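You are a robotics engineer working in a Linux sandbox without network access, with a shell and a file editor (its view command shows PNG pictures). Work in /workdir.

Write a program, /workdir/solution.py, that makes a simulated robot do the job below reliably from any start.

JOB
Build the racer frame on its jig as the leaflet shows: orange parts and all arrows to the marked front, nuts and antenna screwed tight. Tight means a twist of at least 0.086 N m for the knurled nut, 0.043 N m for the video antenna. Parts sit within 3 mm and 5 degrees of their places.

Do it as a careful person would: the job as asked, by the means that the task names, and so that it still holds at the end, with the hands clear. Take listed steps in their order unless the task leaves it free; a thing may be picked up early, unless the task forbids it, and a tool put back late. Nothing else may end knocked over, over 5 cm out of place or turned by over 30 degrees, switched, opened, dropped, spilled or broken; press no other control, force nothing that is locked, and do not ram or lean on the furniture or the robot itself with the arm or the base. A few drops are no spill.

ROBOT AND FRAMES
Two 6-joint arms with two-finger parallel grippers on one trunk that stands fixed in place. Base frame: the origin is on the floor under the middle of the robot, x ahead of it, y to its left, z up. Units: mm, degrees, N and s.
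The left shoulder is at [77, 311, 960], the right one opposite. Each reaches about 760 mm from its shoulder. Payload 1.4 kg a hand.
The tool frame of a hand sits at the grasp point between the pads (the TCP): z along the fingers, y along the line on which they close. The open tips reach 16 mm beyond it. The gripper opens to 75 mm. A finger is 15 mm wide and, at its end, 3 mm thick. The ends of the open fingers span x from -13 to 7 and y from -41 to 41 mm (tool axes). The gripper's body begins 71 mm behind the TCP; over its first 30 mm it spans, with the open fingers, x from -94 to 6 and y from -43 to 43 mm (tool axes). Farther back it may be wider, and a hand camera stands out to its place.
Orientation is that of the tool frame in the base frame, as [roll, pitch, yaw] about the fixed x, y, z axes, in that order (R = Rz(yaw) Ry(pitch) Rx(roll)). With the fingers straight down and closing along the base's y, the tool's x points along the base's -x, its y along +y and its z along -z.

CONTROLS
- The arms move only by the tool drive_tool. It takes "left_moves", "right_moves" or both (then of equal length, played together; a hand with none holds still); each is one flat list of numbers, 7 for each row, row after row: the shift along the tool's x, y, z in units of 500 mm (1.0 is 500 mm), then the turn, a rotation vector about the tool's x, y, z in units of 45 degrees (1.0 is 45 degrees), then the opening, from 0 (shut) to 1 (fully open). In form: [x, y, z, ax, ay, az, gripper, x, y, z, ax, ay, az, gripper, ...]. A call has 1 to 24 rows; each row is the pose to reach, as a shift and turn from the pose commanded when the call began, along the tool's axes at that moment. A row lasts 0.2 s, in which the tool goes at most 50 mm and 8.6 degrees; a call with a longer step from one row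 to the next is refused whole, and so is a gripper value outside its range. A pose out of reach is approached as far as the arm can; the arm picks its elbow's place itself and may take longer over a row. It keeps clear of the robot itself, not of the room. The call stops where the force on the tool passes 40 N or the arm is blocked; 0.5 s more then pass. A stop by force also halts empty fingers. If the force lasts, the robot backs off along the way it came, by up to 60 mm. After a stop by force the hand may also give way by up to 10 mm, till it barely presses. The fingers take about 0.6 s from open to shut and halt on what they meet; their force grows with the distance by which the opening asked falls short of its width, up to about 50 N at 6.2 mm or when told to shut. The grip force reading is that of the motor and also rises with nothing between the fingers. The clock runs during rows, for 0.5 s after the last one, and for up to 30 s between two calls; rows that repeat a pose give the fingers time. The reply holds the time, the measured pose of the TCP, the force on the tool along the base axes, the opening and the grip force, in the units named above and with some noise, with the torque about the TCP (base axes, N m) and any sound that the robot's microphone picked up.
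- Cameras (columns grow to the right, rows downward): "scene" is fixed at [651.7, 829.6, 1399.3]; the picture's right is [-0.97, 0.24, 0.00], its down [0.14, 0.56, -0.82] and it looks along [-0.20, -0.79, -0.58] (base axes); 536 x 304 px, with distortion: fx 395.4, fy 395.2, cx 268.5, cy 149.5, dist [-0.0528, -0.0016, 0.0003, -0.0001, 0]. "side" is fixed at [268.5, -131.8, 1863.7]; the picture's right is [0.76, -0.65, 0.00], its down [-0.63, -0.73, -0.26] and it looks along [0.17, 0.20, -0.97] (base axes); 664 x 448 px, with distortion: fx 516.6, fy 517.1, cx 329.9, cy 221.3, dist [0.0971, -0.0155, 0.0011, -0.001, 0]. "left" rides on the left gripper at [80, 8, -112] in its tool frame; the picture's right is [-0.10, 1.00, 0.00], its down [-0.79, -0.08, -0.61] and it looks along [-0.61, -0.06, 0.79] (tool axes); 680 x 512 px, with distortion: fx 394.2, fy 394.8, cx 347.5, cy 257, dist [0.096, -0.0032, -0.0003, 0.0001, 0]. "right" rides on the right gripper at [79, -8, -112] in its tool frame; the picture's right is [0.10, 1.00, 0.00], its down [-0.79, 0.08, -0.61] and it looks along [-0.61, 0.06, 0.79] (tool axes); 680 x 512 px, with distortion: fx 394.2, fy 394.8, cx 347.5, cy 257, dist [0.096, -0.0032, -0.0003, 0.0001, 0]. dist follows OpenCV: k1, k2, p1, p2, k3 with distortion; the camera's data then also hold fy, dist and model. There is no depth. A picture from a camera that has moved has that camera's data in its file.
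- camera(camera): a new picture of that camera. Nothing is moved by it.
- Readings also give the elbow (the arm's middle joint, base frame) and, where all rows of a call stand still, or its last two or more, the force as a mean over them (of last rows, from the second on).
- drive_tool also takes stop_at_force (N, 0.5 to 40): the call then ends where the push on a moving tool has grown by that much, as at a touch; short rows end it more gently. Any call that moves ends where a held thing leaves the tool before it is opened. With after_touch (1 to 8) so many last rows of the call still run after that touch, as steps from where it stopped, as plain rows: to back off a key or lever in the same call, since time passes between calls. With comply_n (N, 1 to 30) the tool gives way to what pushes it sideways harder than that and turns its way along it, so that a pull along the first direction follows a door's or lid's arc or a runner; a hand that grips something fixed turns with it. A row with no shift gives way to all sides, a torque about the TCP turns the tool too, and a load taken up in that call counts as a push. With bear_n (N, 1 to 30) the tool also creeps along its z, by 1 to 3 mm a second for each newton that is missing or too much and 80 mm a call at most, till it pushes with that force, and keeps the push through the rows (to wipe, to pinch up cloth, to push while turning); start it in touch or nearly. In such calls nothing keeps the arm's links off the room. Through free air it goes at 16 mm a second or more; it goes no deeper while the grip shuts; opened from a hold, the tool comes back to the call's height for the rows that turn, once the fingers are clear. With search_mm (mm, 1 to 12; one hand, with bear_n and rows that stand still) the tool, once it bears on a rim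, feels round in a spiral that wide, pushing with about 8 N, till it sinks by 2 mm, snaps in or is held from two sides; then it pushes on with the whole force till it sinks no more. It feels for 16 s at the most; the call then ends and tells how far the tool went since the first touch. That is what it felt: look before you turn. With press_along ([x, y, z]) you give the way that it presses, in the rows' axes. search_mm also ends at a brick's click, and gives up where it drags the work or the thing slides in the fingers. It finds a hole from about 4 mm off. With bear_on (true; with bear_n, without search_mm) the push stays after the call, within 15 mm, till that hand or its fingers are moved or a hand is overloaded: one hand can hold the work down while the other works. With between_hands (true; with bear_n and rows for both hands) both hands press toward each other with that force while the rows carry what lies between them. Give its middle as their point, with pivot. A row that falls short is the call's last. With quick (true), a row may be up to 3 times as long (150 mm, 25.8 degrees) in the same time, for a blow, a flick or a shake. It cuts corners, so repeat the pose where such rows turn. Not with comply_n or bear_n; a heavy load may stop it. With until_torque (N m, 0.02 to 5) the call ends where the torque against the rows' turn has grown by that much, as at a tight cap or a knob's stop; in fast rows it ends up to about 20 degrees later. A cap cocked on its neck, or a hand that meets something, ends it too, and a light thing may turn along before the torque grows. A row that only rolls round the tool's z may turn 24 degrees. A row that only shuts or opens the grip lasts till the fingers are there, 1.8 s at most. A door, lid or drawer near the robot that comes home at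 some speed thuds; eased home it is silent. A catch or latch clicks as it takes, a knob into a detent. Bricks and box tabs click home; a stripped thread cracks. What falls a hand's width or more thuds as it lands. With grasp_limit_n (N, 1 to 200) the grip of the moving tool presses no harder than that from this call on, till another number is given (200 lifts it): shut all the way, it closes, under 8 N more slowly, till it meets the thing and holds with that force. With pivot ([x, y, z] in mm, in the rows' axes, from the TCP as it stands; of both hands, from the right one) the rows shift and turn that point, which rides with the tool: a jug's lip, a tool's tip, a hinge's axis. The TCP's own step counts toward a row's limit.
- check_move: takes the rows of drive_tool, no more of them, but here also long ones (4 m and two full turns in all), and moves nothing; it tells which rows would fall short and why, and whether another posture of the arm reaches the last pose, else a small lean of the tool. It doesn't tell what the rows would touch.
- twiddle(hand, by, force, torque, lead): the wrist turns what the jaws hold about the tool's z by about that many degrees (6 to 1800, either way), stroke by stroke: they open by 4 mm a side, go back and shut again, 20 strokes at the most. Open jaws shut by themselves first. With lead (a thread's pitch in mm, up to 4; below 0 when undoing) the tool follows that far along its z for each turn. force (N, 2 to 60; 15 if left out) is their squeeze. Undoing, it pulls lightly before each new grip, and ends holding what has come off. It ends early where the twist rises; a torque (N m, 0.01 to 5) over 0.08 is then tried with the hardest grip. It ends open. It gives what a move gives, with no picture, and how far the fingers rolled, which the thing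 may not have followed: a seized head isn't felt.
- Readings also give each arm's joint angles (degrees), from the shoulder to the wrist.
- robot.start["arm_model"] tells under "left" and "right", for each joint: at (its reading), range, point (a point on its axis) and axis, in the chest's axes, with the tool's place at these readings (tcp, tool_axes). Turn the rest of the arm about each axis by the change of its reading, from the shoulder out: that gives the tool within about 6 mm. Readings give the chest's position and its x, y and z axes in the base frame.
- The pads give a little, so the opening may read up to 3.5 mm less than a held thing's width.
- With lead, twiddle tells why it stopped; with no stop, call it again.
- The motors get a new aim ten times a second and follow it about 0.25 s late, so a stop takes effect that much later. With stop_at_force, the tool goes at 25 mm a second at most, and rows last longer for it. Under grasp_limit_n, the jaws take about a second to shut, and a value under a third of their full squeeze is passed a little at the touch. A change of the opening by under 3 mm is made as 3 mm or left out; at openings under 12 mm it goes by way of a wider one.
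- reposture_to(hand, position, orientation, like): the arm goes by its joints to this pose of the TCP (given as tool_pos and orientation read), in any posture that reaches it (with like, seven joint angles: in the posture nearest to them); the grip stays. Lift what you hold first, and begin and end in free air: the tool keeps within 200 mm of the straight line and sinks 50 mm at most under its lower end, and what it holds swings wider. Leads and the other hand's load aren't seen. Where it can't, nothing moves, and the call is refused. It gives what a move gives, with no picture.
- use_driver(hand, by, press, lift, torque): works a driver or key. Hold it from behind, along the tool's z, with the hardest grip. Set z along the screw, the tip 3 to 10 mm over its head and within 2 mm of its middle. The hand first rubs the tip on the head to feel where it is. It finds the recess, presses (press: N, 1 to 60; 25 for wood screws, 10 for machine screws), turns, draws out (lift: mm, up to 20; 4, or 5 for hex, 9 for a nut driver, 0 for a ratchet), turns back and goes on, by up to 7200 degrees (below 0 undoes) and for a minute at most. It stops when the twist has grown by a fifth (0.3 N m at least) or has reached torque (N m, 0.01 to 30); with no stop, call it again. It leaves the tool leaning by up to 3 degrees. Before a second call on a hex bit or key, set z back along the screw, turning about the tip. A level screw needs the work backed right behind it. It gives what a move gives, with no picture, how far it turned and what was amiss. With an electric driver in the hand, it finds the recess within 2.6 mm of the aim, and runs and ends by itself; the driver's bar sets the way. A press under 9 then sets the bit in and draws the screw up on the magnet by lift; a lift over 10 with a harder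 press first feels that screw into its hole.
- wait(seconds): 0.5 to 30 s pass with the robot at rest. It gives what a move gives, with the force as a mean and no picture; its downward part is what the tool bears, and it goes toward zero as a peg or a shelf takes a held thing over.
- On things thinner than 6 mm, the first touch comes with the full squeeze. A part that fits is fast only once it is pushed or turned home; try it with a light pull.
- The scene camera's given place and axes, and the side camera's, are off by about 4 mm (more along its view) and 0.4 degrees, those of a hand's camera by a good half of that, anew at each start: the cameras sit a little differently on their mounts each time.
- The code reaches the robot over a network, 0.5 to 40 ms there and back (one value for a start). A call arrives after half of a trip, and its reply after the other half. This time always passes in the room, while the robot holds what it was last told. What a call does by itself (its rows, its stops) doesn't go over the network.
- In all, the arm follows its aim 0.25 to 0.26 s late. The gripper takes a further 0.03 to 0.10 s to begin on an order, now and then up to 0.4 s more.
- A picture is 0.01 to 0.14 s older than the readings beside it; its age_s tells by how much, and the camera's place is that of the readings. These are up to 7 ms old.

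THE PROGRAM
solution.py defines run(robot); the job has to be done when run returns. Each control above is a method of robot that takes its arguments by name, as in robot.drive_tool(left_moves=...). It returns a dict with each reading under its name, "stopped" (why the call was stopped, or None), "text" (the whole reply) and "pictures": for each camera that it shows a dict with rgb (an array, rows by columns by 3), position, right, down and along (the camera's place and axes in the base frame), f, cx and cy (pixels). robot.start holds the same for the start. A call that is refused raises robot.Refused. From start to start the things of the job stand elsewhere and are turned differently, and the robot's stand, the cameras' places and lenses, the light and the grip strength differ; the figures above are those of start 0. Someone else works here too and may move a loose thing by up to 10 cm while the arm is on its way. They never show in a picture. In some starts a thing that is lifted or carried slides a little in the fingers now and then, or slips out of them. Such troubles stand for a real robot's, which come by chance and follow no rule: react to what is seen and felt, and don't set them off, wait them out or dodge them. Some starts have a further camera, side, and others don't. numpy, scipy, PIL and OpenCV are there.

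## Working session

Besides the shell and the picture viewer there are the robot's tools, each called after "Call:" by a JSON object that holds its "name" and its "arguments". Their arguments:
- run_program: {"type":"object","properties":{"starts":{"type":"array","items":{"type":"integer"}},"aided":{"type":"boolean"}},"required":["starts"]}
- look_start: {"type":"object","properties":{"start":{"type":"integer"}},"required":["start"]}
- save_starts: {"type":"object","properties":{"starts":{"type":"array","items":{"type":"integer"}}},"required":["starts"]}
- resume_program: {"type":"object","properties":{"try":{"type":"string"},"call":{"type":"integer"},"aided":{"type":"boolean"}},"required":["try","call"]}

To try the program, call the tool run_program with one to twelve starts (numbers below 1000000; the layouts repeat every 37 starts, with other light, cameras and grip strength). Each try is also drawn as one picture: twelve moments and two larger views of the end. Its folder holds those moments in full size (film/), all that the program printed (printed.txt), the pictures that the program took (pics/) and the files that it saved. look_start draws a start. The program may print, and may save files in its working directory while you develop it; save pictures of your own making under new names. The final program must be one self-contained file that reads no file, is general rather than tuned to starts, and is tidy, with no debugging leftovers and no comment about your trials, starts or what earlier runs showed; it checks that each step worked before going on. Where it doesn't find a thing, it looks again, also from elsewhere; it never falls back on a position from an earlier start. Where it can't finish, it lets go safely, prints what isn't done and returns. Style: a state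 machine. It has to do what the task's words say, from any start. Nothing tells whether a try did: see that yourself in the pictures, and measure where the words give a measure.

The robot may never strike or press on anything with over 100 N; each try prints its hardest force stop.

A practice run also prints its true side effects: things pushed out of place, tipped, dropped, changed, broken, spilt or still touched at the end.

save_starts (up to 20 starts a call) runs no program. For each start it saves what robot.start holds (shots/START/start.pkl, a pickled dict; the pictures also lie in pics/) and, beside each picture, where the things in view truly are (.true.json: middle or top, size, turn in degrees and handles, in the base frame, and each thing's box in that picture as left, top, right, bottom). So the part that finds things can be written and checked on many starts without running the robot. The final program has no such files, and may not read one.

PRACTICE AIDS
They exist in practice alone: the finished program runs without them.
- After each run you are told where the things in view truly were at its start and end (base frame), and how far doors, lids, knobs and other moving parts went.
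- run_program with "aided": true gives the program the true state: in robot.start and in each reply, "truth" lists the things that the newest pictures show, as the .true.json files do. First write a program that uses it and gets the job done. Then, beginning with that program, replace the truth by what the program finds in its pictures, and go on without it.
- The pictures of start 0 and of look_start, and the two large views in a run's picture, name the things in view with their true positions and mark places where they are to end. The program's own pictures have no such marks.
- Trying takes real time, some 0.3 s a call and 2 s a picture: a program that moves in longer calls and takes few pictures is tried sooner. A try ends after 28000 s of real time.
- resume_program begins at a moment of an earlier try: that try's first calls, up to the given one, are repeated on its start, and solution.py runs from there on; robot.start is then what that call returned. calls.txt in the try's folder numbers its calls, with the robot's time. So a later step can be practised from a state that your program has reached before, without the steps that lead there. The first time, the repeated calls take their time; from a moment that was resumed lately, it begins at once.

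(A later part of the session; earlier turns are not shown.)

```bash
cd /workdir; cat src/40_arm.py
```

```text
# ---------------------------------------------------------------- the arms

UPPER, FORE, ELBOW_BEND, WRIST, SHOULDER_OUT = 264.0, 252.2, 13.77 * DEG, 74.0, 20.0
TCP_FROM_WRIST = np.array([44.0, 0.0, 166.3])
DOWN = np.diag([-1.0, 1.0, -1.0])
LOWEST = np.array([-140, -88, 30, -88, -88, -118]) * DEG
HIGHEST = np.array([140, 118, 175, 88, 88, 118]) * DEG
OPEN = 75.0
SLAB_FRONT, SLAB_TOP, SLAB_BOTTOM, PEDESTAL = 100.0, -110.0, -160.0, 45.0
HAND_BALLS = np.array([(-44, 0, -175, 48), (-44, 0, -130, 48), (30, 0, -122, 28), (76, 0, -120, 30)], float)


def hand_pose(point, yaw, tilt):
    """The tool at a point: its fingers lean forward by tilt, and forward is at yaw."""
    return pose(point) @ turn(y=-tilt, z=yaw) @ pose(R=DOWN)


def forward(q):
    """Tool pose in the shoulder's frame, its Jacobian (tool frame) and the joints' loads."""
    swing = turn(z=q[0] / DEG)[:3, :3]
    out, across = swing[:, 0], swing[:, 1]
    pitch = q[1] + q[2] + q[3] - math.pi
    shoulder = SHOULDER_OUT * out
    elbow = shoulder + UPPER * (math.sin(q[1]) * out + math.cos(q[1]) * UP)
    fore = q[1] + q[2] - ELBOW_BEND
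    wrist = elbow + FORE * (math.sin(fore) * out + math.cos(fore) * UP)
    link = swing @ rotation([0, pitch, 0])
    centre = wrist - WRIST * link[:, 2]
    R = link @ rotation([q[4], 0, 0]) @ rotation([0, 0, q[5]]) @ DOWN
    tcp = centre + R @ TCP_FROM_WRIST
    points = np.array([0 * UP, shoulder, elbow, wrist, centre, centre])
    axes = np.array([UP, across, across, across, link[:, 0], -R[:, 2]])
    J = np.vstack([R.T @ np.cross(axes, tcp - points).T, R.T @ axes.T])
    masses = np.array([0, 1.2, 1.0, 0.4, 0.4, 0.7])
    middles = np.array([shoulder, (shoulder + elbow) / 2, (elbow + wrist) / 2, (wrist + centre) / 2,
                        centre, tcp + R @ [-40, 0, -90]])
    levers = np.cumsum((masses[:, None] * middles)[::-1], 0)[::-1] - np.cumsum(masses[::-1])[::-1, None] * points
    return pose(tcp, R), J, (np.cross(levers, -0.00981 * UP) * axes).sum(1)


def backward(T, least_bend=0.0):
    """Joint angles for tool poses in the shoulder's frame, and the degrees left to any limit."""
    R = T[..., :3, :3] @ DOWN
    centre = T[..., :3, 3] - T[..., :3, :3] @ TCP_FROM_WRIST
    swing = np.arctan2(centre[..., 1], centre[..., 0])
    c, s = np.cos(swing)[..., None], np.sin(swing)[..., None]
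    out, across = c * R[..., 0, :] + s * R[..., 1, :], c * R[..., 1, :] - s * R[..., 0, :]
    pitch = np.arctan2(out[..., 2], R[..., 2, 2])
    u = np.hypot(centre[..., 0], centre[..., 1]) + WRIST * np.sin(pitch) - SHOULDER_OUT
    z = centre[..., 2] + WRIST * np.cos(pitch)
    cosine = (u * u + z * z - UPPER ** 2 - FORE ** 2) / (2 * UPPER * FORE)
    bend = np.arccos(np.clip(cosine, -1, math.cos(least_bend)))
    upper = np.arctan2(u, z) - np.arctan2(FORE * np.sin(bend), UPPER + FORE * np.cos(bend))
    elbow = bend + ELBOW_BEND
    q = np.stack([swing, upper, elbow, pitch + math.pi - upper - elbow,
                  -np.arcsin(np.clip(across[..., 2], -1, 1)), np.arctan2(across[..., 0], across[..., 1])], -1)
    room = np.minimum(q - LOWEST, HIGHEST - q).min(-1) / DEG
    return q, room - 100 * np.maximum(cosine - 1, 0)


def body_gap(T):
    """For tool poses in the shoulder's frame, the hand's gap to the slab and the pedestal under the arm."""
    x, y, z = np.moveaxis(T[..., :3, :3] @ HAND_BALLS[:, :3].T + T[..., :3, 3:], -2, 0)
    slab = np.hypot(np.maximum(x - SLAB_FRONT, 0), np.maximum(np.maximum(z - SLAB_TOP, SLAB_BOTTOM - z), 0))
    return (np.minimum(slab, np.hypot(x, y) - PEDESTAL) - HAND_BALLS[:, 3]).min(-1)


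def tool_reading(reply, hand):
    return pose(reply[hand + "_tool_pos"]) @ turn(*reply[hand + "_orientation"])


def between(A, B, mm, degrees):
    """Poses from A (left out) to B, in steps of at most that length and turn."""
    count = max(1, math.ceil(max(norm(B[:3, 3] - A[:3, 3]) / mm, angle_between(A, B) / degrees)))
    return [blend(A, B, (i + 1) / count) for i in range(count)]


def hand_distance(points, opening):
    """Rough signed distance of points (tool frame) from the hand with its camera."""
    x, y, z = points[..., 0], np.abs(points[..., 1]), points[..., 2]

    def box(*sides):
        sides = np.array(sides)
        return np.sqrt((np.maximum(sides, 0) ** 2).sum(0)) + np.minimum(sides.max(0), 0)

    back = np.interp(z, (-71, -55, -40, -20, 0, 16), (-94, -72, -50, -31, -16, -4))
    outer = np.interp(z, (-71, -45, -28, -8, 4, 16), (28, 21.5, 14, 7.2, 4.9, 3)) + opening / 2
    inner = np.interp(z, (-62, -8, 4), (3, 1, 0)) + opening / 2
    finger = box(np.maximum(x - 6.5, 0.78 * (back - x)), np.maximum(inner - y, 0.95 * (y - outer)),
                 np.maximum(z - 16, -71 - z))
    body = box(np.abs(x + 42) - 53, y - max(46, opening / 2 + 28), np.abs(z + 84) - 22)
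    wrist = box(np.abs(x + 50) - 48, y - 48, np.abs(z + 190) - 85)
    camera = box(np.abs(x - 45) - 50, y - 22, np.abs(z + 120) - 20)
    return np.minimum(np.minimum(finger, body), np.minimum(wrist, camera))


def hand_corners(opening):
    """The points of the hand that can come nearest to a flat top (tool frame)."""
    tip, body = opening / 2 + 3, max(46, opening / 2 + 28)
    side = [(6.5, tip, 16), (-4, tip, 16), (-95, body, -62), (11, body, -62), (95, 22, -100), (95, 22, -140)]
    return np.array(side + [(x, -y, z) for x, y, z in side])


class Trouble(Exception):
    """A step that did not work out."""


class Estimate:
    """Something whose errors have their block in the one covariance that all estimates share."""

    SIZE = 6

    def join(self, shared, first):
        self.shared, self.at = shared, slice(first, first + self.SIZE)

    @property
    def cov(self):
        return self.shared[self.at, self.at].copy()

    def loosen(self, cov):
        self.shared[self.at, self.at] += cov

    def forget(self, kept):
        """Keeps only a share of what is known about each error."""
        self.shared[self.at] *= np.reshape(kept, (-1, 1))
        self.shared[:, self.at] *= kept


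class Arm(Estimate):
    """One arm. Its readings are off; the pictures teach by how much.

    The errors are: joint offsets, joint flex under load, the shoulder's pose, the hand's
    pose, and a rest that holds only near the pose of the last picture.
    """

    SIZE = 30
    REST, ASTRAY = spread(0.6, 0.15), spread(6, 1.5)

    def __init__(self, robot, hand, board):
        start = robot.start
        self.robot, self.hand = robot, hand
        points = start["arm_model"][hand]["point"]
        chest = pose(start["chest position"], np.array(start["chest axes"]).T)
        self.shoulder = chest @ shift(points[0][0], points[0][1], points[1][2])
        self.stand = inv(board) @ self.shoulder
        self.rig = self.mount = inv(tool_reading(start, hand)) @ View(start["pictures"][hand]).given
        self.mount_cov = spread(2.8, 0.25)
        self.fingers = [finger_shape(1), finger_shape(-1)]
        self.errors = np.zeros(self.SIZE)
        self.take(start)
        self.aim = self.pictured = self.read
        self.trim = np.zeros(6)
        self.grip = min(1.0, self.opening / OPEN)
        self.held = self.other = None
        self.stop = ""

    def join(self, shared, first):
        super().join(shared, first)
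        self.loosen(block_diag(np.eye(6) * (2.2 * DEG) ** 2, np.eye(6) * (0.5 * DEG) ** 2,
                               carry(spread(8, 0.6), inv(self.stand)), spread(0.4, 0.25), self.REST))

    def correct(self, step):
        self.errors = self.errors + step

    def age(self):
        """Lets the rest fade by the way gone since the last picture."""
        way = norm(self.read[:3, 3] - self.pictured[:3, 3]) + 3 * angle_between(self.read, self.pictured)
        fade = np.r_[np.ones(24), np.full(6, math.exp(-(way + min(4 * way, 6) + 1) / 200))]
        self.errors, self.pictured = self.errors * fade, self.read
        self.forget(fade)
        self.loosen(block_diag(np.zeros((24, 24)), (1 - fade[-1] ** 2) * self.REST))

    def take(self, reply):
        self.read = inv(self.shoulder) @ tool_reading(reply, self.hand)
        self.opening = reply[self.hand + "_gripper_width"]
        self.squeeze = reply[self.hand + "_gripper_force"]  #D
        self.force = np.array(reply[self.hand + "_force"])
        self.torque = np.array(reply[self.hand + "_torque"])

    def call(self, control, **arguments):
        try:
            reply = getattr(self.robot, control)(**arguments)
        except self.robot.Refused as refusal:
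            raise Trouble(f"a move was refused: {refusal}") from refusal
        if self.hand + "_tool_pos" in reply:
            for arm in (self, self.other):
                arm.take(reply)
        return reply

    def _ends(self):
        e = self.errors
        return self.stand @ untwist(e[12:18]), untwist(e[18:24] + e[24:])

    def model(self, read):
        """The true pose for a reading, and how it changes with the errors."""
        q = backward(read)[0]
        load = forward(q + self.errors[:6])[2]
        T, J, _ = forward(q + self.errors[:6] + self.errors[6:12] * load)
        stand, hand = self._ends()
        return stand @ T @ hand, np.hstack([J, J * load, adjoint(inv(T)), np.eye(6), np.eye(6)])

    def true(self, read):
        return self.model(read)[0]

    @property
    def tool(self):
        return self.true(self.read)

    def joints(self, tools):
        """Joint readings for true poses (flex left out), and the degrees left to any limit or the robot's body."""
        stand, hand = self._ends()
        local = inv(stand) @ tools @ inv(hand)
        q, room = backward(local)
        q = q - self.errors[:6] - self.errors[6:12] * [0, 6, 4, 0.5, 0, 0]
        room = np.where(room < -12, room, np.minimum(q - LOWEST, HIGHEST - q).min(-1) / DEG)
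        return q, np.minimum(room, (body_gap(local) - 18) / 2.5)

    def reading(self, tool):
        stand, hand = self._ends()
        q = backward(inv(stand) @ tool @ inv(hand))[0]
        read = forward(q - self.errors[:6] - self.errors[6:12] * forward(q)[2])[0]
        return forward(backward(read, LOWEST[2] - ELBOW_BEND - DEG)[0])[0]

    def balls(self, tools, opening):
        """For each true pose, the balls (middle, radius) that hold the arm; the last four hold the fingers."""
        stand, hand = self._ends()
        q = backward(inv(stand) @ tools @ inv(hand))[0][:, :, None]
        out = np.hstack([np.cos(q[:, 0]), np.sin(q[:, 0]), 0 * q[:, 0]])
        fore = q[:, 1] + q[:, 2] - ELBOW_BEND
        upper, lower = (mm * (np.sin(a) * out + np.cos(a) * UP) for mm, a in ((UPPER, q[:, 1]), (FORE, fore)))
        links = [SHOULDER_OUT * out + u * upper + v * lower
                 for u, v in ((0.5, 0), (0.75, 0), (1, 0), (1, 0.25), (1, 0.5), (1, 0.75), (1, 1))]
        half = opening / 2
        pairs = [(-68, 14 + half / 2, -84, 38), (-16, 14 + half / 2, -84, 38), (-28, half + 9, -45, 30), (-9, half + 3, -6, 21)]
        own = np.vstack([HAND_BALLS, [(x, side * y, z, r) for x, y, z, r in pairs for side in (1, -1)]])
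        middles = np.concatenate([apply(stand, np.stack(links, 1)),
                                  own[:, :3] @ tools[:, :3, :3].transpose(0, 2, 1) + tools[:, None, :3, 3]], 1)
        return np.dstack([middles, middles[..., 0] * 0 + np.r_[[50] * len(links), own[:, 3]]])

    def spacing(self, tools, opening, others=None):
        """For each true pose, the gap to the other arm as it stands, or in some poses."""
        return self.gaps(tools, opening, others)[0].min((1, 2))

    def gaps(self, tools, opening, others=None):
        """The gaps and the ways from each ball of the other arm to each of this one."""
        other = self.other
        theirs = other.balls(other.tool[None] if others is None else others, other.opening + 6).reshape(-1, 4)
        ours = self.balls(np.array(tools), opening)[:, :, None]
        ways = ours[..., :3] - theirs[:, :3]
        return np.linalg.norm(ways, axis=-1) - ours[..., 3] - theirs[:, 3], ways

    def finger_bodies(self, tool, opening=None):
        half = (opening or self.opening) / 2
        return [(shape, tool @ shift(y=side * half)) for shape, side in zip(self.fingers, (1, -1))]

    def picture(self):
        view = View(self.call("camera", camera=self.hand)["pictures"][self.hand])
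        if self.mount_cov is not None:
            self.calibrate(view)
        return view

    def calibrate(self, view):
        """Finds where the camera sits on the hand, from the fingers' edges."""
        jaws = Shape()
        for shape, T in self.finger_bodies(np.eye(4)):
            jaws.add(shape, T)
        guess = Guess(jaws, inv(self.rig), carry(self.mount_cov, self.rig))
        view.sight(guess, [])
        fit = view.locate(guess, [], 2500, 3)
        note('mount', self.hand, fit.share, twist(inv(self.rig) @ inv(fit.T)))  #D
        if fit.share > 0.55:
            self.mount = inv(fit.T)
            self.mount_cov = None if fit.share > 0.75 else self.mount_cov

    def rows(self, aims):
        """The numbers that drive_tool and check_move take for some poses (as read)."""
        steps = [twist(inv(self.aim) @ aim) for aim in aims]
        return {self.hand + "_moves": [float(v) for step in steps for v in (*step[:3] / 500, *step[3:] / DEG / 45, self.grip)]}

    def drive(self, aims, grip=None, **options):
        """Plays poses (as read) row by row. Tells whether the arm got through unstopped."""
        self.grip = self.grip if grip is None else float(np.clip(grip / OPEN, 0, 1))
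        for first in range(0, len(aims), 24):
            part = aims[first:first + 24]
            reply = self.call("drive_tool", **self.rows(part), **options)
            trace(self, part)  #D
            self.aim = part[-1]
            self.stop = reply["stopped"] or ""
            if self.stop or "out of reach" in reply["text"] or norm(self.read[:3, 3] - self.aim[:3, 3]) > 40:
                note('stopped', self.hand, reply["stopped"], twist(inv(self.aim) @ self.read))  #D
                self.aim, self.trim = self.read, np.zeros(6)
                return False
        return True

    def meets_other(self, tools, others=()):
        """Whether the robot would hold back this arm on a way, or then the other on a way of its own."""
        ours = [self.reading(T) for T in thin(np.array(tools), 14)]
        theirs = [self.other.reading(T) for T in others]
        try:
            reply = self.robot.check_move(**self.rows(ours + ours[-1:] * len(theirs)),
                                          **self.other.rows([self.other.aim] * len(ours) + theirs))
        except self.robot.Refused:
            return True
        return "other arm" in reply["text"]

    def move(self, tools, grip=None, mm=40, degrees=7.5, wait=0, hold=0, **options):
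        """Goes through true poses, with the trim that makes up for the joints' drag."""
        aims = [self.aim] * wait
        for tool in tools:
            aim = self.reading(pose(tool[:3, 3] + self.trim[:3], rotation(self.trim[3:]) @ tool[:3, :3]))
            aims += between(aims[-1] if aims else self.aim, aim, mm, degrees)
        return self.drive(aims + aims[-1:] * hold, grip, **options)

    def miss(self, tool):
        """The shift and turn (world axes) that are left to a true pose."""
        now = self.tool
        return np.concatenate([tool[:3, 3] - now[:3, 3], rotvec(tool[:3, :3] @ now[:3, :3].T)])

    def retrim(self, gain=0.7):
        """Takes a share of the hand's present lag behind its aim into the trim."""
        most = np.array([8, 8, 16, 3 * DEG, 3 * DEG, 3 * DEG])
        self.trim = np.clip(self.trim + gain * (self.miss(self.true(self.aim)) - self.trim), -most, most)

    def trim_for_descent(self):
        """Sets the trim for a short way down, on which the joints' drag leaves the hand high and a little far out."""
        self.retrim(1)
        outward = unit((self.tool[:3, 3] - self.stand[:3, 3]) * [1, 1, 0])
        across = self.trim[:3] * [1, 1, 0] - outward * (self.trim[:3] @ outward)
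        self.trim = 0.78 * self.trim + np.r_[0.15 * across - 0.6 * outward - 1.8 * UP, 0, 0, 0]

    def off(self, tool, points):
        """How far the worst of some points of the tool is off sideways, and their mean height."""
        off = apply(self.tool, points) - apply(tool, points)
        note('  off', off.mean(0), -self.miss(tool)[3:] / DEG, 'worst', np.linalg.norm(off[:, :2], axis=1).max(), 'trim', self.trim * [1, 1, 1, 57, 57, 57], 'F', self.force)  #D
        return np.linalg.norm(off[:, :2], axis=1).max(), off[:, 2].mean()

    def settle(self, tool, across=1.0, along=1.0, tries=6, points=np.zeros((1, 3)), grip=None):
        """Nudges the tool till some points of it are that near their places, across and along z."""
        for _ in range(tries):
            if not self.move([tool], grip, mm=6, degrees=2, hold=1):
                raise Trouble("the hand ran into something")
            sideways, height = self.off(tool, points)
            if sideways < across and abs(height) < along:
                return True
            self.retrim(np.array([0.7, 0.7, 0.7 * (abs(height) > along / 2), 0.6, 0.6, 0.6]))
        return False

    def jaws(self, opening, rows=3, **options):
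        self.drive([self.aim] * rows, opening, **options)
```

```bash
cd /workdir; cat src/60_world.py
```

```text
# ---------------------------------------------------------------- the bench as it is known

MAT_LEVEL = -11.0
SEEN_WELL, SEEN_BADLY = 0.55, 0.36


def on_board(points, margin=0.0):
    x, y = np.asarray(points)[..., 0], np.asarray(points)[..., 1]
    return (np.abs(x + 30) < 150 + margin) & (np.abs(y) < 340 + margin)


def ground(points, margin=0.0):
    return np.where(on_board(points, margin), 0.0, MAT_LEVEL)


def support(points, margin=0.0):
    """The level of the highest fixed top under any of some points."""
    x, y = points[:, 0], points[:, 1]
    tops = [top for x0, x1, middle, top in RAILS
            if ((x > x0 - margin) & (x < x1 + margin) & (np.abs(y - middle) < 4 + margin)).any()]
    return max(tops, default=ground(points, margin).max())


def doubt_about(T, point, mm, degrees):
    """Covariance in T's own frame of shifts and turns along the world's axes about its point."""
    return carry(spread(np.array(mm), np.array(degrees)), inv(T) @ pose(apply(T, point)))


def find_board(robot):
    """The board's pose in the base frame, from the fixed cameras."""
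    shape = Shape()
    shape.add(board_shape(), np.eye(4))
    shape.add(base_shape(), np.eye(4))
    shape.edges = np.vstack([shape.edges[shape.edges[:, 2] < 0.1], shape.edges[shape.edges[:, 2] > 0.1][::6]])
    shape.spots = np.vstack([shape.spots[shape.spots[:, 6] >= MAT], shape.spots[shape.spots[:, 6] < MAT][::5]])
    best = None
    for name in ("scene", "side"):
        if name not in robot.start["pictures"]:
            continue
        view = View(robot.start["pictures"][name])
        guess = Guess(shape, inv(view.given) @ shift(520, 0, 740), spread(np.array([80, 100, 10]), np.array([0.3, 0.3, 3])))
        view.sight(guess, [])
        guess = view.locate(guess, [], 8000, 4)
        if best is None or guess.quality > best[0]:
            best = guess.quality, view.given @ guess.T
    note('board', best[0], twist(best[1]))  #D
    return best[1]


class World:
    """The board, the parts and the two arms: one Kalman filter, fed by the hands' pictures."""

    def __init__(self, robot):
        self.robot = robot
        self.board, self.slab = board_shape(), Shape()
        self.slab.slab(oblong(-140, SLAB_FRONT + 5, -740, 740), SLAB_BOTTOM, SLAB_TOP + 5)
        self.kinds = all_kinds()
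        counts = dict(orange=2, blue=2, nut=4)
        self.things = [Thing(kind) for key, kind in self.kinds.items() for _ in range(counts.get(key, 1))]
        self.frame = Thing(Kind("bottom plate", base_shape(), GREY, 30, [], [((0, 0, 99), (0,), 1, (1,), 0)], [(0, 0, 19)]))
        leaflet = [(145 + 0.7 * z, y, z - 11) for y in range(-270, 271, 15) for z in range(0, 271, 15)]
        tray = [(x, y, 15) for x in range(135, 270, 15) for y in range(240, 390, 15)]
        rim = [(-180, y, 0) for y in range(-340, 341, 3)] + [(x, y, 0) for x in range(-180, 121, 3) for y in (-340, 340)]
        self.fixtures = np.vstack([self.board.cloud(self.board.solids[1:]), leaflet, tray, rim])
        place = find_board(robot)
        self.arms = left, right = [Arm(robot, hand, place) for hand in ("left", "right")]
        left.other, right.other = right, left
        self.estimates = [left, right, self.frame] + self.things
        ends = np.cumsum([estimate.SIZE for estimate in self.estimates])
        self.cov = np.zeros((ends[-1], ends[-1]))
        for estimate, end in zip(self.estimates, ends):
            estimate.join(self.cov, end - estimate.SIZE)
        self.frame.T, self.frame.goal = np.eye(4), np.eye(4)
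        self.built, self.kept_clear = [self.frame], None
        self.disturb()

    def lying(self):
        return [thing for thing in [self.frame] + self.things if thing.lying]

    def missing(self):
        return [thing for thing in self.things if thing.T is None]

    def mounted(self):
        return [thing for thing in self.lying() if thing.goal is not None]

    def build_in(self, thing):
        """From now on a seated thing goes where the frame goes."""
        thing.goal = blend(thing.goal, inv(self.frame.T) @ thing.T, 0.7)
        self.built.append(thing)

    def tie(self):
        """Puts the built-in things on their seats, with no more doubt than their play on the pins."""
        for thing in self.built[1:]:
            A = adjoint(inv(thing.goal))
            thing.T = self.frame.T @ thing.goal
            self.cov[thing.at] = A @ self.cov[self.frame.at]
            self.cov[:, thing.at] = self.cov[:, self.frame.at] @ A.T
            thing.loosen(self.play(thing))

    @staticmethod
    def play(thing):
        return carry(spread(0.35, np.array([0.5, 0.5, 1.0])), pose(thing.kind.holes.mean(0)))

    def frame_share(self, fits):
        """How well the fits show the frame with all that is built on it."""
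        shown = [fits[thing] for thing in self.built if thing in fits]
        return np.average([g.share for g in shown], weights=[len(g.edges) for g in shown]) if shown else 0.0

    def on_pins(self, thing):
        """Whether a thing's holes are where its seat has them; a threaded thing may stand on its thread's top."""
        thread = thing.kind.thread
        off = apply(inv(self.frame.T) @ thing.T, thing.kind.holes) - apply(thing.goal, thing.kind.holes)
        return np.linalg.norm(off[:, :2], axis=1).max() < 2.2 and off[:, 2].max() < (thread.length + 2.2 if thread else 1.5)

    def disturb(self, tilt=0.15):
        """Allows for what a touch may have done to the frame and the parts on it."""
        H = np.zeros((len(self.cov), 6))
        for thing in self.mounted():
            H[thing.at] = adjoint(inv(thing.T) @ shift(z=19))
            thing.loosen(doubt_about(thing.T, thing.kind.middle, [0.2, 0.2, 0.1], [0.2, 0.2, 0.4]) * (thing is not self.frame))
        self.cov += H @ spread(np.array([0.4, 0.4, 0.1 + 0.25 * tilt]), np.array([tilt, 0.4 * tilt, 0.3])) @ H.T

    def obstacles(self, but=()):
        return np.vstack([self.fixtures] + [apply(t.T, t.kind.cloud) for t in self.lying() if t not in but])

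    def placed(self, thing):
        """The pose of a thing (None: of the board) in the world, and how all the errors move it."""
        H = np.zeros((6, len(self.cov)))
        if thing is None:
            return np.eye(4), H
        H[:, thing.at] = np.eye(6)
        if not thing.holder:
            return thing.T, H
        tool, J = thing.holder.model(thing.holder.read)
        H[:, thing.holder.at] = adjoint(inv(thing.T)) @ J
        return tool @ thing.T, H

    def expected(self, arm, thing):
        """The same in the frame of an arm's camera."""
        T, H = self.placed(thing)
        tool, J = arm.model(arm.read)
        H[:, arm.at] -= adjoint(inv(T) @ tool) @ J
        return inv(tool @ arm.mount) @ T, H

    def look(self, *arms, wanted=None):
        """Takes a picture with each of some arms and learns from them. Gives each thing's best fit."""
        views = [arm.picture() for arm in arms]
        for arm in self.arms:
            arm.age()
        for thing in self.things:
            if thing.T is not None:
                thing.loosen(doubt_about(thing.T, thing.kind.middle, [0.1, 0.1, 0.1], [0.1, 0.1, 0.1]) * (4 if thing.holder else 1))
        self.tie()
        fits = {}
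        for arm, view in zip(arms, views):
            for thing, guess in self.study(arm, view, wanted).items():
                if len(guess.edges) > 11 and guess.share > getattr(fits.get(thing), "share", 0):
                    fits[thing] = guess
        return fits

    def study(self, arm, view, wanted):
        """Fits the board and all things to one picture."""
        T, H = self.expected(arm, None)
        board = Guess(self.board, T, H @ self.cov @ H.T)
        other = arm.other
        own = arm.finger_bodies(inv(arm.mount)) + [(self.slab, T @ arm.stand)]
        view.fingers = own + other.finger_bodies(T @ other.tool)
        balls = other.balls(other.tool[None], other.opening)[0, :-4]
        view.balls = np.column_stack([apply(T, balls[:, :3]), balls[:, 3]])
        places = {thing: self.placed(thing) for thing in [self.frame] + self.things if thing.T is not None}
        guesses = {thing: Guess(thing.kind.shape, T @ P, thing.cov if thing is arm.held else H @ self.cov @ H.T)
                   for thing, (P, H) in places.items() if view.within(apply(T @ P, thing.kind.middle), -150)}
        free = {thing: guess for thing, guess in guesses.items() if thing is not arm.held}

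        def bodies(but=None):
            return [(g.shape, g.T) for g in (board, *guesses.values()) if g is not but]

        def sight_all():
            for g in (board, *guesses.values()):
                view.sight(g, bodies(g))

        sight_all()
        if not self.place_camera(arm, view, board, [g for thing, g in free.items() if thing.lying]):
            note('  camera not placed', arm.hand)  #D
            if np.trace(board.doubt[3:, 3:]) > (1.0 * DEG) ** 2:
                film(view, [board, *guesses.values()], arm, self)  #D
                return {}
        for thing, guess in free.items():
            guess.T = guess.prior = board.T @ places[thing][0]
        view.fingers = own + other.finger_bodies(board.T @ other.tool)
        if np.abs(np.subtract(*(view.project(apply(B, arm.tool[:3, 3] * [1, 1, 0])) for B in (board.T, T)))).max() > 5:
            sight_all()
        board.prior, board.doubt = board.T, board.cov
        view.refine(board, (1.2, 0.8))
        if self.frame in guesses and self.follow_frame(view, guesses, carry(board.doubt, inv(self.frame.T))) > 1.5:
            sight_all()
        for thing, guess in guesses.items():
            slack = carry(board.doubt, inv(places[thing][0])) * (thing in free)
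            if thing not in self.built:
                guesses[thing] = self.follow(view, thing, guess, slack, bodies(guess), thing is wanted or bool(thing.holder))
            elif self.frame in guesses:
                view.refine(guess, (1.5, 1.2, 0.8))
        gone = [thing for thing, g in guesses.items() if self.gone(thing, g, thing is wanted)
                or thing is wanted and thing.goal is None and not thing.holder and g.exposed > 0.6
                and self.mistaken(view, thing.kind, g, bodies(g))]
        shown = {thing: g for thing, g in {None: board, **guesses}.items()
                 if g.evidence and g.share > SEEN_BADLY and len(g.edges) > 11 and thing not in gone}
        self.learn(arm, view, shown)
        board.T, H = self.expected(arm, None)
        board.cov = H @ self.cov @ H.T
        note('look', arm.hand, 'board', board.share, len(board.edges), 'moved', twist(inv(T @ arm.tool) @ board.T @ arm.tool) * [1, 1, 1, 57, 57, 57], ' '.join(f'{t.kind.name[:5]}:{g.share:.2f}/{g.tint:.1f}/{len(g.edges)}' for t, g in guesses.items() if len(g.edges) > 11))  #D
        for thing in gone:
            note('  gone', thing.kind.name)  #D
            del guesses[thing]
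            thing.lose()
        for thing in sorted(self.missing(), key=lambda t: t is not wanted):
            guess = self.find(view, board, thing, bodies(), thing is wanted)
            if guess:
                guesses[thing] = guess
        film(view, [board, *guesses.values()], arm, self)  #D
        return guesses

    def learn(self, arm, view, fits):
        """The filter's update with the fits in one picture."""
        if not fits:
            return
        informations, pulls = zip(*(view.testimony(guess) for guess in fits.values()))
        information, total = block_diag(*informations), np.zeros(len(self.cov))
        for _ in range(3):
            poses, H = zip(*(self.expected(arm, thing) for thing in fits))
            H = np.vstack(H)
            away = np.concatenate([twist(inv(T) @ guess.T) for T, guess in zip(poses, fits.values())])
            gain = self.cov @ H.T @ np.linalg.inv(np.eye(len(H)) + information @ H @ self.cov @ H.T)
            step = gain @ (np.concatenate(pulls) + information @ (away + H @ total)) - total
            total = total + step
            for estimate in self.estimates:
                estimate.correct(step[estimate.at])
        cov = self.cov - gain @ information @ H @ self.cov
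        self.cov[:] = (cov + cov.T) / 2
        for thing, guess in fits.items():
            if thing:
                thing.near = min(thing.near, norm(apply(guess.T, thing.kind.middle)))

    @staticmethod
    def place_camera(arm, view, board, guesses):
        """Searches the camera's pose with all that lies on the board as one rigid thing."""
        scene = board.joined(guesses)
        if len(scene.edges) < 30:
            return False
        turns = math.sqrt(np.trace(board.doubt[3:, 3:])) / DEG
        fit = None
        for widen in (1, 0.2, 2.5):
            other = view.locate(scene, None, int(np.clip(4000 * turns ** 1.5, 500, 16000)), 3, 1.6 * widen * board.doubt)
            fit = other if fit is None or other.share > fit.share else fit
            if fit.share > 0.62:
                break
        if fit.share < 0.45:
            other = view.locate(scene, None, 12000, 3, board.doubt + carry(arm.ASTRAY, inv(arm.mount @ board.T)))
            if other.share > max(fit.share + 0.12, 0.5):
                note('  astray', arm.hand, fit.share, other.share, twist(arm.mount @ board.T @ inv(arm.mount @ other.T)) * [1, 1, 1, 57, 57, 57])  #D
                fit = other
                arm.loosen(block_diag(np.zeros((24, 24)), arm.ASTRAY))
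        if fit.share < (0.5 if turns > 1 else 0.36):
            return False
        board.T, board.cov = fit.T, 3 * fit.cov
        return True

    def follow_frame(self, view, guesses, slack):
        """Brings the guesses of the frame and of all on it onto the picture, as one. Tells by how far."""
        frame = guesses[self.frame]
        whole = frame.joined([guesses[thing] for thing in self.built[1:] if thing in guesses])
        fit = self.follow(view, self.frame, whole, slack, None, True)
        step = fit.T @ inv(frame.T)
        for thing in set(self.mounted()) & set(guesses):
            guess = guesses[thing]
            guess.T = guess.prior = step @ guess.T
            if thing in self.built:
                guess.doubt = 3 * carry(fit.cov, inv(thing.goal)) + self.play(thing)
        return norm(fit.T[:3, 3] - whole.T[:3, 3]) + angle_between(fit.T, whole.T)

    @staticmethod
    def follow(view, thing, guess, slack, bodies, matters):
        """Brings a guess onto its thing, searching wider if it matters and isn't there."""
        cov = guess.doubt + slack + carry(spread(0.2, 0.2), pose(thing.kind.middle))
        fit = view.locate(guess, None, 300 if matters else 120, 2 if matters else 1, 2 * cov)
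        if fit.share < (0.6 if matters else SEEN_BADLY) and len(guess.edges) > 25:
            wide = carry(spread(3, 6), pose(guess.edges[:, :3].mean(0)))
            other = view.locate(guess, bodies, 3000, 3, cov + wide)
            if other.share > max(fit.share + 0.1, SEEN_WELL) and len(other.edges) > 0.6 * len(fit.edges):
                note('  jumped', thing.kind.name, fit.share, other.share, twist(inv(guess.T) @ other.T) * [1, 1, 1, 57, 57, 57])  #D
                thing.loosen(wide)
                return other
        return fit

    def mistaken(self, view, kind, guess, bodies):
        """Whether a kind that looks much like this one, and is still loose, explains more of the place."""
        if len(guess.edges) < 25 or not any(t.kind is kind.rival and t.goal is None for t in self.things):
            return False
        fits = [Guess(k.shape, guess.T, spread(0.5, 0.5)) for k in (kind, kind.rival)]
        for fit in fits:
            view.sight(fit, bodies)
            view.refine(fit, (1.2, 0.8))
        by_colour = 0.5 * (kind.colour != kind.rival.colour)
        own, rival = ((fit.share - 0.3) * len(fit.edges) / len(guess.edges) + by_colour * fit.tint for fit in fits)
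        note('  rival', kind.name, own, rival)  #D
        return rival > own + 0.02

    @staticmethod
    def gone(thing, guess, wanted):
        if thing.holder or thing.goal is not None or len(guess.edges) < 25:
            return False
        if wanted:
            maybe_tipped = thing.kind.radius < 10 and guess.exposed > 0.7 and guess.share < 0.74
            return maybe_tipped or guess.exposed > 0.3 and guess.quality < 0.65
        return guess.exposed > 0.7 and guess.share < SEEN_BADLY and guess.quality < 0.5

    def find(self, view, board, thing, bodies, thorough):
        """Looks all over a picture for a thing whose place isn't known."""
        kind = thing.kind
        best = None
        for rests in (kind.rests[:1], kind.rests[1:kind.usual], kind.rests[kind.usual:] if thorough else []):
            for T in self.candidates(view, board, kind, rests, bodies):
                guess = self.fit_resting(view, board, kind, T, bodies)
                if guess and (best is None or guess.quality > best.quality):
                    best = guess
            if best and best.quality > 0.95 and kind.twin:
                break
        if best is None or best.share < SEEN_WELL or best.quality < 0.8:
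            return None
        T = inv(board.T) @ best.T
        thing.set(T, 3 * best.cov + carry(board.cov, inv(T)) + carry(spread(0.3, 0.3), pose(kind.middle)))
        thing.near = norm(apply(best.T, kind.middle))
        note('  found', kind.name, T[:3, 3], 'yaw', heading(T), 'lean', lean(T), 'share', best.share, best.tint, best.exposed, 'dist', thing.near)  #D
        return best

    def candidates(self, view, board, kind, rests, bodies):
        """The few poses that best match patches of the kind's colour which nothing explains."""
        eye = inv(board.T)

        def on_level(pixel, z):
            ray = eye[:3, :3] @ view.rays(pixel)[0]
            return eye[:3, 3] + ray * (z - eye[2, 3]) / min(ray[2], -1e-3)

        scale = view.focal[0] / min(400, norm(on_level(view.centre * [1, 0.5], 0) - eye[:3, 3]))
        taken = [apply(t.T, t.kind.cloud[::7]) for t in self.lying() if kind.colour in t.kind.shape.spots[:, 6]]
        taken = cKDTree(np.vstack(taken + [self.fixtures[:1]])[:, :2])
        found = []
        for pixel in view.peaks(kind.colour, kind.patch * scale, 30) if rests else ():
            point = on_level(pixel, kind.anchor[2])
            seen = apply(board.T, point[None])
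            if (not on_board(point, 110) or point[0] > 150 or norm(seen) > 520 or taken.query(point[:2])[0] < 5
                    or not view.uncovered(seen, [body for body in bodies if body[0] is not self.board][-1:])[0]):
                continue
            reach = view.focal[0] / norm(seen) * max(3, 0.95 * kind.patch)
            blur = 2 if reach < 9 else 4
            steps = np.arange(-reach, reach + 1, 0.8 * blur)
            shifts = np.array(list(itertools.product(steps - steps.mean(), repeat=2)))
            for rest in rests:
                anchor = apply(rest, kind.anchor)
                z = support(point + level(circle(kind.radius / 2, 16), 0)) + anchor[2]
                upright = lean(rest) < 1
                for yaw in range(0, max(1, kind.twin) if upright else 360, 6 if kind.radius > 45 else 10):
                    lie = turn(z=yaw) @ pose(-anchor) @ rest
                    scores = view.sweep(kind.shape, board.T @ pose(on_level(pixel, z)) @ lie, shifts, blur)
                    found.append((scores.max(), pose(on_level(pixel + shifts[scores.argmax()], z)) @ lie))
        chosen = []
        for score, T in sorted(found, key=lambda f: -f[0]):
            if len(chosen) < 3 and score > max(0.75, 0.85 * max(f[0] for f in found)) and all(
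                    norm(apply(T, kind.middle) - apply(C, kind.middle)) > 8 or angle_between(T, C) > 25 for C in chosen):
                chosen.append(T)
        return chosen

    def fit_resting(self, view, board, kind, T, bodies):
        """Fits a thing near T: flat on a known level if that agrees, else perched anyhow."""
        def fitted(T, mm, degrees, count):
            guess = Guess(kind.shape, board.T @ T, doubt_about(T, kind.middle, mm, degrees))
            view.sight(guess, bodies)
            return view.locate(guess, bodies, count, 2)

        def on_level(T, z):
            eye, middle = inv(board.T)[:3, 3], apply(T, kind.middle)
            rise = z - apply(T, kind.cloud)[:, 2].min()
            return pose((middle - eye) * rise / (middle - eye)[2]) @ T

        best = fitted(T, [3, 3, 3], [0.3, 0.3, 4], 500)
        if best.exposed < 0.55:
            return None
        rough = inv(board.T) @ best.T
        middle = apply(rough, kind.middle)
        lies = [(z, on_level(rough, z)) for z in (MAT_LEVEL, 0, 7, 8)]
        lies = [T for z, T in lies if z in (support(apply(T, kind.cloud), m) for m in (-3, 1))]
        if best.share > SEEN_BADLY and lies:
            best = max((fitted(T, [1, 1, 0.3], [0.3, 0.3, 1.5], 100) for T in lies), key=lambda g: g.quality)
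        if best.share < 0.7 and kind.radius > 10:
            perched = fitted(T, [4, 4, 5], [11, 11, 8], 4000)
            if perched.share > best.share + 0.07:
                best = perched
        if self.mistaken(view, kind, best, bodies):
            return None
        cloud = apply(inv(board.T) @ best.T, kind.cloud[::3])
        others = [t for t in self.lying() if norm(apply(t.T, t.kind.middle) - middle) < t.kind.radius + kind.radius]
        overlap = max((np.mean(cKDTree(apply(t.T, t.kind.cloud)).query(cloud)[0] < 3) for t in others), default=0)
        return best if best.exposed > 0.55 and len(best.edges) > 20 and overlap < 0.25 else None
```

```bash
cd /workdir; cat src/80_job.py; cat src/50_kinds.py
```

```text
# ---------------------------------------------------------------- the job

def seat_of_motor(x, y):
    return shift(80 * x, 80 * y, 20) @ turn(z=math.degrees(math.atan2(y, x)))


STEPS = ([("blue", seat_of_motor(1, y)) for y in (-1, 1)] + [("orange", seat_of_motor(-1, y)) for y in (-1, 1)]
         + [("clamp", shift(z=25)), ("speed", shift(z=27)), ("flight", shift(z=35)),
            ("tail", shift(OUTER, 0, 20)), ("cage", shift(-OUTER, 0, 20)), ("top", shift(z=51))]
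         + [("nut", shift(x * OUTER, y * OUTER, 53)) for x in (1, -1) for y in (1, -1)]
         + [("antenna", shift(OUTER + STUD[0], 0, 52.9))])
SURVEY = [(1, 0, 0), (1, 0, -250), (1, -160, -270), (0, 0, 0), (0, -50, 230), (0, -140, 60)]
SEARCH = np.array(list(itertools.product((-140, 10), range(-330, 331, 132))), float)


def seen(thing, fits):
    return thing in fits and fits[thing].share > SEEN_WELL - 0.1


class Builder:
    """The job as a state machine: each state does one thing and returns the next state."""

    PATIENCE = 90

    def __init__(self, robot):
        self.world = World(robot)
        self.steps = list(STEPS)
        self.thing = self.move = None
        self.lookups, self.shun = [], []
        self.effort = self.blocks = 0
        self.misfit = False

    def run(self, state):
        while state:
            checkpoint(self, state)  #D
            try:
                self.effort += 1
                state = state()
            except Trouble as trouble:
                note('TROUBLE', trouble)  #D
                self.effort += 5
                state = self.recover
            if state and self.effort > self.PATIENCE:
                state = self.give_up

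    def view(self, arm, x, y, distance=300, wanted=None):
        """Looks at a point of the board. Gives the fits."""
        tool = viewpoint(arm, (x, y, 0), distance)
        if tool is None:
            return {}
        travel(self.world, arm, tool, None if arm.held else OPEN)
        return self.world.look(arm, wanted=wanted)

    def survey(self):
        for side, x, y in SURVEY:
            self.view(self.world.arms[side], x, y)
        return self.choose

    def choose(self):
        """Plans the next carry."""
        if not self.steps:
            return self.finish
        world, (key, seat) = self.world, self.steps[0]
        for arm in world.arms:
            if arm.held and (self.misfit or arm.held.kind is not world.kinds[key]):
                return self.carry(plan(world, arm.held, None))
        world.kept_clear = None
        if self.thing and self.thing.goal is not None:
            return self.screw if self.thing.turned > 500 else self.check
        free = [t for t in world.things if t.kind is world.kinds[key] and t.goal is None]
        known = [t for t in free if t.holder] or [t for t in free if t is self.thing and t.lying] or [t for t in free if t.lying]
        if not known:
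            self.thing = self.thing or free[0]
            return self.search
        self.lookups = []
        known.sort(key=lambda thing: norm(thing.place[:2, 3] - seat[:2, 3]))
        for self.thing in known:
            move = plan(world, self.thing, world.frame.T @ seat, self.shun, min(self.blocks // 2, 2))
            if move:
                return self.carry(move)
        return self.make_way

    def carry(self, move):
        if move is None:
            raise Trouble("there is no place to put a thing down")
        self.move = move
        tell_plan(self)  #D
        return self.fetch if move.thing.lying else self.mount if move.station.seat else self.put_down

    def make_way(self):
        """With no way to the seat: puts the thing down, looks for it anew, or clears a neighbour away."""
        world, thing = self.world, self.thing
        note('NOTE make way', thing.kind.name, self.blocks)  #D
        self.blocks += 1
        self.effort += 3
        if thing.holder:
            return self.carry(plan(world, thing, None, slack=min(self.blocks // 2, 2)))
        if self.blocks % 2 == 0:
            tree = cKDTree(apply(thing.T, thing.kind.cloud))
            gaps = {t: tree.query(apply(t.T, t.kind.cloud))[0].min() for t in world.lying() if t.goal is None and t is not thing}
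            near = sorted((t for t in gaps if gaps[t] < 45), key=gaps.get)
            if near and plan(world, thing, world.frame.T @ self.steps[0][1], without=near):
                world.kept_clear = apply(thing.T, thing.kind.middle)[:2]
                for move in filter(None, (plan(world, t, None) for t in near)):
                    return self.carry(move)
        thing.lose()
        return self.search

    def search(self):
        """Looks for the thing where it was last, then ever farther from there."""
        if not self.lookups:
            last = np.array([-80, -200]) if self.thing.last is None else self.thing.last[:2]
            spots = SEARCH + RNG.uniform(-25, 25, SEARCH.shape)
            self.lookups = [last] + sorted(spots, key=lambda spot: norm(spot - last))
        x, y = self.lookups.pop(0)
        arm = min(self.world.arms, key=lambda a: abs(a.stand[1, 3] - y) + RNG.uniform(0, 150))
        self.view(arm, x, y, RNG.uniform(230, 290), self.thing)
        return self.choose

    def fetch(self):
        self.shun.append(self.move.tool)
        self.misfit, self.move.thing.turned = False, 0.0
        if reach_for(self.world, self.move):
            grip(self.world, self.move)
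        self.shun.pop()
        return self.choose

    def put_down(self):
        set_down(self.world, self.move)
        return self.choose

    def mount(self):
        world, thing, arm, release = self.world, self.thing, self.move.arm, self.move.detail
        seat = inv(world.frame.T) @ self.move.place
        self.misfit = True
        Fitting(world, thing, seat).run(release)
        if thing.kind.thread:
            start_thread(world, arm, world.frame.T @ seat)
        let_go(world, arm, thing.width + 5, world.frame.T @ raised(seat, release if thing.kind.thread else 0))
        thing.goal = seat
        rise(arm, entry_height(thing, seat)[0] + 10)
        return self.check

    def check(self):
        """Sees whether the thing sits on its pins; if not, it is fetched anew from where it is."""
        world, thing = self.world, self.thing
        world.disturb(1.0)
        near = [arm for arm in world.arms if norm(arm.tool[:2, 3]) < 330]
        fits = world.look(*near, wanted=thing)
        for arm in world.arms:
            if not (seen(thing, fits) and world.on_pins(thing)):
                world.disturb(1.0)
                fits = self.view(arm, *thing.goal[:2, 3], 220, thing) or fits
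        note('SEATED', thing.kind.name, twist(inv(world.frame.T @ thing.goal) @ thing.T) * [1, 1, 1, 57, 57, 57], 'frame', twist(world.frame.T) * [1, 1, 1, 57, 57, 57], getattr(fits.get(thing), 'share', 0))  #D
        if not seen(thing, fits):
            thing.lose()
            raise Trouble(f"the {thing.kind.name} is not seen on the frame")
        if not world.on_pins(thing):
            thing.goal = None
            raise Trouble(f"the {thing.kind.name} does not sit on its pins")
        return self.screw if thing.kind.thread else self.advance

    def screw(self):
        Screwing(self.world, self.thing).run()
        return self.advance

    def advance(self):
        self.world.build_in(self.thing)
        self.steps.pop(0)
        self.thing, self.shun, self.effort, self.blocks = None, [], 0, 0
        return self.choose

    def free_hands(self):
        for arm in self.world.arms:
            if slipped(arm):
                arm.held.lose()
            if not arm.held and arm.grip * OPEN < arm.opening + 1 < 50:
                arm.jaws(arm.opening + 11)
            if arm.tool[2, 3] < 130:
                rise(arm, 40)
            step_aside(self.world, arm)

    def recover(self):
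        """Frees the hands from the work after a mishap, and looks at it."""
        world = self.world
        self.free_hands()
        world.disturb(1.0)
        world.look(*[arm for arm in world.arms if arm.tool[2, 3] < 200], wanted=self.thing)
        return self.choose

    def give_up(self):
        """Puts down what is held and tells what is left."""
        world = self.world
        with contextlib.suppress(Trouble):
            self.free_hands()
        for arm in world.arms:
            with contextlib.suppress(Trouble):
                move = plan(world, arm.held, None, slack=2) if arm.held else None
                if move:
                    set_down(world, move)
        print("Not done:", ", ".join(world.kinds[key].name for key, _ in self.steps))
        return self.finish()

    def finish(self):
        for arm in self.world.arms:
            with contextlib.suppress(Trouble):
                park(self.world, arm)


def run(robot):
    builder = Builder(robot)
    builder.run(builder.survey)


# ---------------------------------------------------------------- what can be done with each kind

Thread = collections.namedtuple("Thread", "length degrees depth spin squeeze torque")


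class Kind:
    """A kind of part: how it looks, how it can lie and how it can be held.

    rests lists the directions (own frame) that may point down, the usual ones first.
    A contact is (middle, directions of the approach about z, width, depths of the tips, cost),
    and may add the fingers' leans and a roll about x for a part on its side.
    holes lists (x, y, z of the hole's lower end). twin is the turn about z that changes nothing.
    A thread has its length in mm and in degrees, the tips' depth while turning, the squeeze that
    spins it, and the squeeze and torque that tighten it.
    """

    def __init__(self, name, shape, colour, patch, rests, contacts, holes, usual=1, twin=360, thread=None):
        self.name, self.shape, self.colour, self.patch = name, shape, colour, patch
        self.twin, self.usual, self.thread, self.rival = twin, usual, thread, None
        self.holes = np.array(holes, float)
        self.cloud = shape.cloud()
        self.middle = (self.cloud.min(0) + self.cloud.max(0)) / 2
        self.radius = np.linalg.norm(self.cloud - self.middle, axis=1).max()
        self.anchor = shape.spots[shape.spots[:, 6] == colour, :3].mean(0)
        self.rests = [self.resting(unit(down)) for down in rests]
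        self.twins = np.array([turn(z=yaw) for yaw in range(0, 360, twin or 15)])
        rows = [row for contact in contacts for row in self.holds(*contact)]
        self.grasps, self.widths, self.touches, self.costs = (np.array(column) for column in zip(*rows))

    def resting(self, down):
        axis = np.cross(down, -UP)
        axis = unit(axis) if norm(axis) > 1e-6 else np.array([1.0, 0, 0])
        T = pose(R=rotation(axis * math.acos(-down[2])))
        return shift(z=-apply(T, self.cloud)[:, 2].min()) @ T

    def holds(self, middle, yaws, width, depths, cost, tilts=range(-30, 61, 6), roll=0):
        for yaw, tilt, (rank, depth) in itertools.product(yaws, tilts, enumerate(depths)):
            slope = np.clip(tilt, 0, 90) * DEG
            d = depth / (math.cos(slope) + math.sin(slope)) if depth < 9 else depth - 2 * math.sin(2 * slope)
            G = pose(middle) @ turn(x=roll) @ hand_pose((0, 0, 0), yaw, tilt) @ shift(min(d, 7) - 6, 0, d - 16)
            if hand_distance(apply(inv(G), self.cloud), width + 2).min() > -0.2:
                yield G, width, middle, cost + 0.4 * rank


def all_kinds():
    around, steep = range(0, 360, 15), range(-96, 133, 6)
    down = (0, 0, -1)
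    outer, inner = [(*(c * OUTER), 0) for c in CORNERS], [(*(c * INNER), 0) for c in CORNERS]
    sleeves = [(0, OUTER, 7), (0, -OUTER, 7)]
    by_sleeve = [contact for y in (OUTER, -OUTER) for contact in (
        ((0, y, 23), around[::2], 10.7, (8,), 3), ((0, y, 19), around[::2], 10.7, (9,), 3, (-108, -90, -72, 72, 90, 108)))]
    waist = [((x, 0, 1), (0,), 42, (5.5, 3.5, 1.3), abs(x) / 10) for x in (0, 4, -4)]
    kinds = {}
    for colour, name in ((ORANGE, "orange"), (BLUE, "blue")):
        kinds[name] = Kind(
            name + " motor arm", motor_shape(colour), colour, 24, [down] + [(-0.09, y, z) for z in (-0.03, 0.5) for y in (1, -1)],
            [((0, 0, 15), around, 27.6, (6.5,), 1.0), ((-40, 0, 2.5), (0, 180), 12.4, (6, 1.3), 0.0),
             ((0, 0, 15), (75, 90, 105, 255, 270, 285), 27.6, (6.5,), 1.5, range(66, 139, 6)),
             ((0, 0, 15), (75, 90, 105, 255, 270, 285), 27.6, (6.5,), 1.5, range(-90, -35, 6))]
            + [((x, 0, width / 2), (0, 180), width, (4,), cost, range(-30, 61, 6), roll)
               for x, width, cost in ((-42, 7.8, 1.5), (-66, 5, 6)) for roll in (90, -90)],
            [((x - 80) * math.sqrt(2), 0, 0) for x in (OUTER, INNER)])
    kinds["clamp"] = Kind("arm clamp", clamp_shape(), GREY, 30, [down], waist, outer + inner, twin=180)
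    kinds["top"] = Kind("top plate", top_shape(), GREY, 30, [down], waist, outer, twin=180)
    for key, name, shape, colour, width in (("speed", "speed controller", speed_shape(), GREEN, 40),
                                            ("flight", "flight controller", flight_shape(), RED, 38)):
        kinds[key] = Kind(name, shape, colour, 18, [down],
                          [((0, 0, 4), range(0, 360, 90), width, (5, 2.8), 0)], inner)
    kinds["cage"] = Kind(
        "camera cage", cage_shape(), ORANGE, 24, [down, (-1, 0, 0), (-0.45, 1, 0), (-0.45, -1, 0), (0, 0, 1)],
        [((x, 0, 22), (0, 180), 28, (10, 6), abs(x + 28) / 10, steep) for x in (-28, -32)] + by_sleeve, sleeves)
    kinds["tail"] = Kind(
        "tail mount", tail_shape(), BLUE, 20, [down, (1, 0, 0), (0.45, 1, 0), (0.45, -1, 0), (0, 0, 1)],
        [((x, 0, 21), (0, 180), 27.6, (10, 6), abs(x - 29) / 10, steep) for x in (29, 34)]
        + [((29, 0, 22), (90, 270), 25.6, (9,), 0.3)] + by_sleeve, sleeves, usual=4)
    kinds["nut"] = Kind("knurled nut", nut_shape(), PURPLE, 8, [down, (1, 0, 0)],
                        [((0, 0, 6.5), (0,), 15, (4.8, 3.3), 0, steep)], [(0, 0, 0)], twin=0,
                        thread=Thread(4.3, 2160, 3.0, 30, 42, 0.17))
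    kinds["antenna"] = Kind("video antenna", antenna_shape(), RED, 9, [down, (1, 0, -0.05)],
                            [((0, 0, 45), (0,), 16.6, (6, 4), 0, steep)], [(0, 0, 0)], usual=2, twin=0,
                            thread=Thread(2.2, 1080, 5, 22, 30, 0.11))
    for a, b in (("orange", "blue"), ("clamp", "top")):
        kinds[a].rival, kinds[b].rival = kinds[b], kinds[a]
    return kinds


class Thing(Estimate):
    """One part. T is its pose in the world, or in the tool's frame while it is held.

    goal is its seat on the frame once it is put there; turned counts its degrees down a thread.
    """

    def __init__(self, kind):
        self.kind = kind
        self.T = self.last = self.goal = self.holder = self.width = None
        self.near, self.turned = 1e9, 0.0

    @property
    def lying(self):
        return self.T is not None and self.holder is None

    @property
    def place(self):
        return self.holder.tool @ self.T if self.holder else self.T

    def set(self, T, cov):
        self.T = T
        self.forget(0.0)
        self.loosen(cov)

    def correct(self, step):
        if self.T is not None:
            self.T = self.T @ untwist(step)

    def lose(self):
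        if self.T is not None:
            self.last = apply(self.place, self.kind.middle)
        if self.holder:
            self.holder.held = None
        self.T = self.holder = self.goal = None
        self.near = 1e9
```

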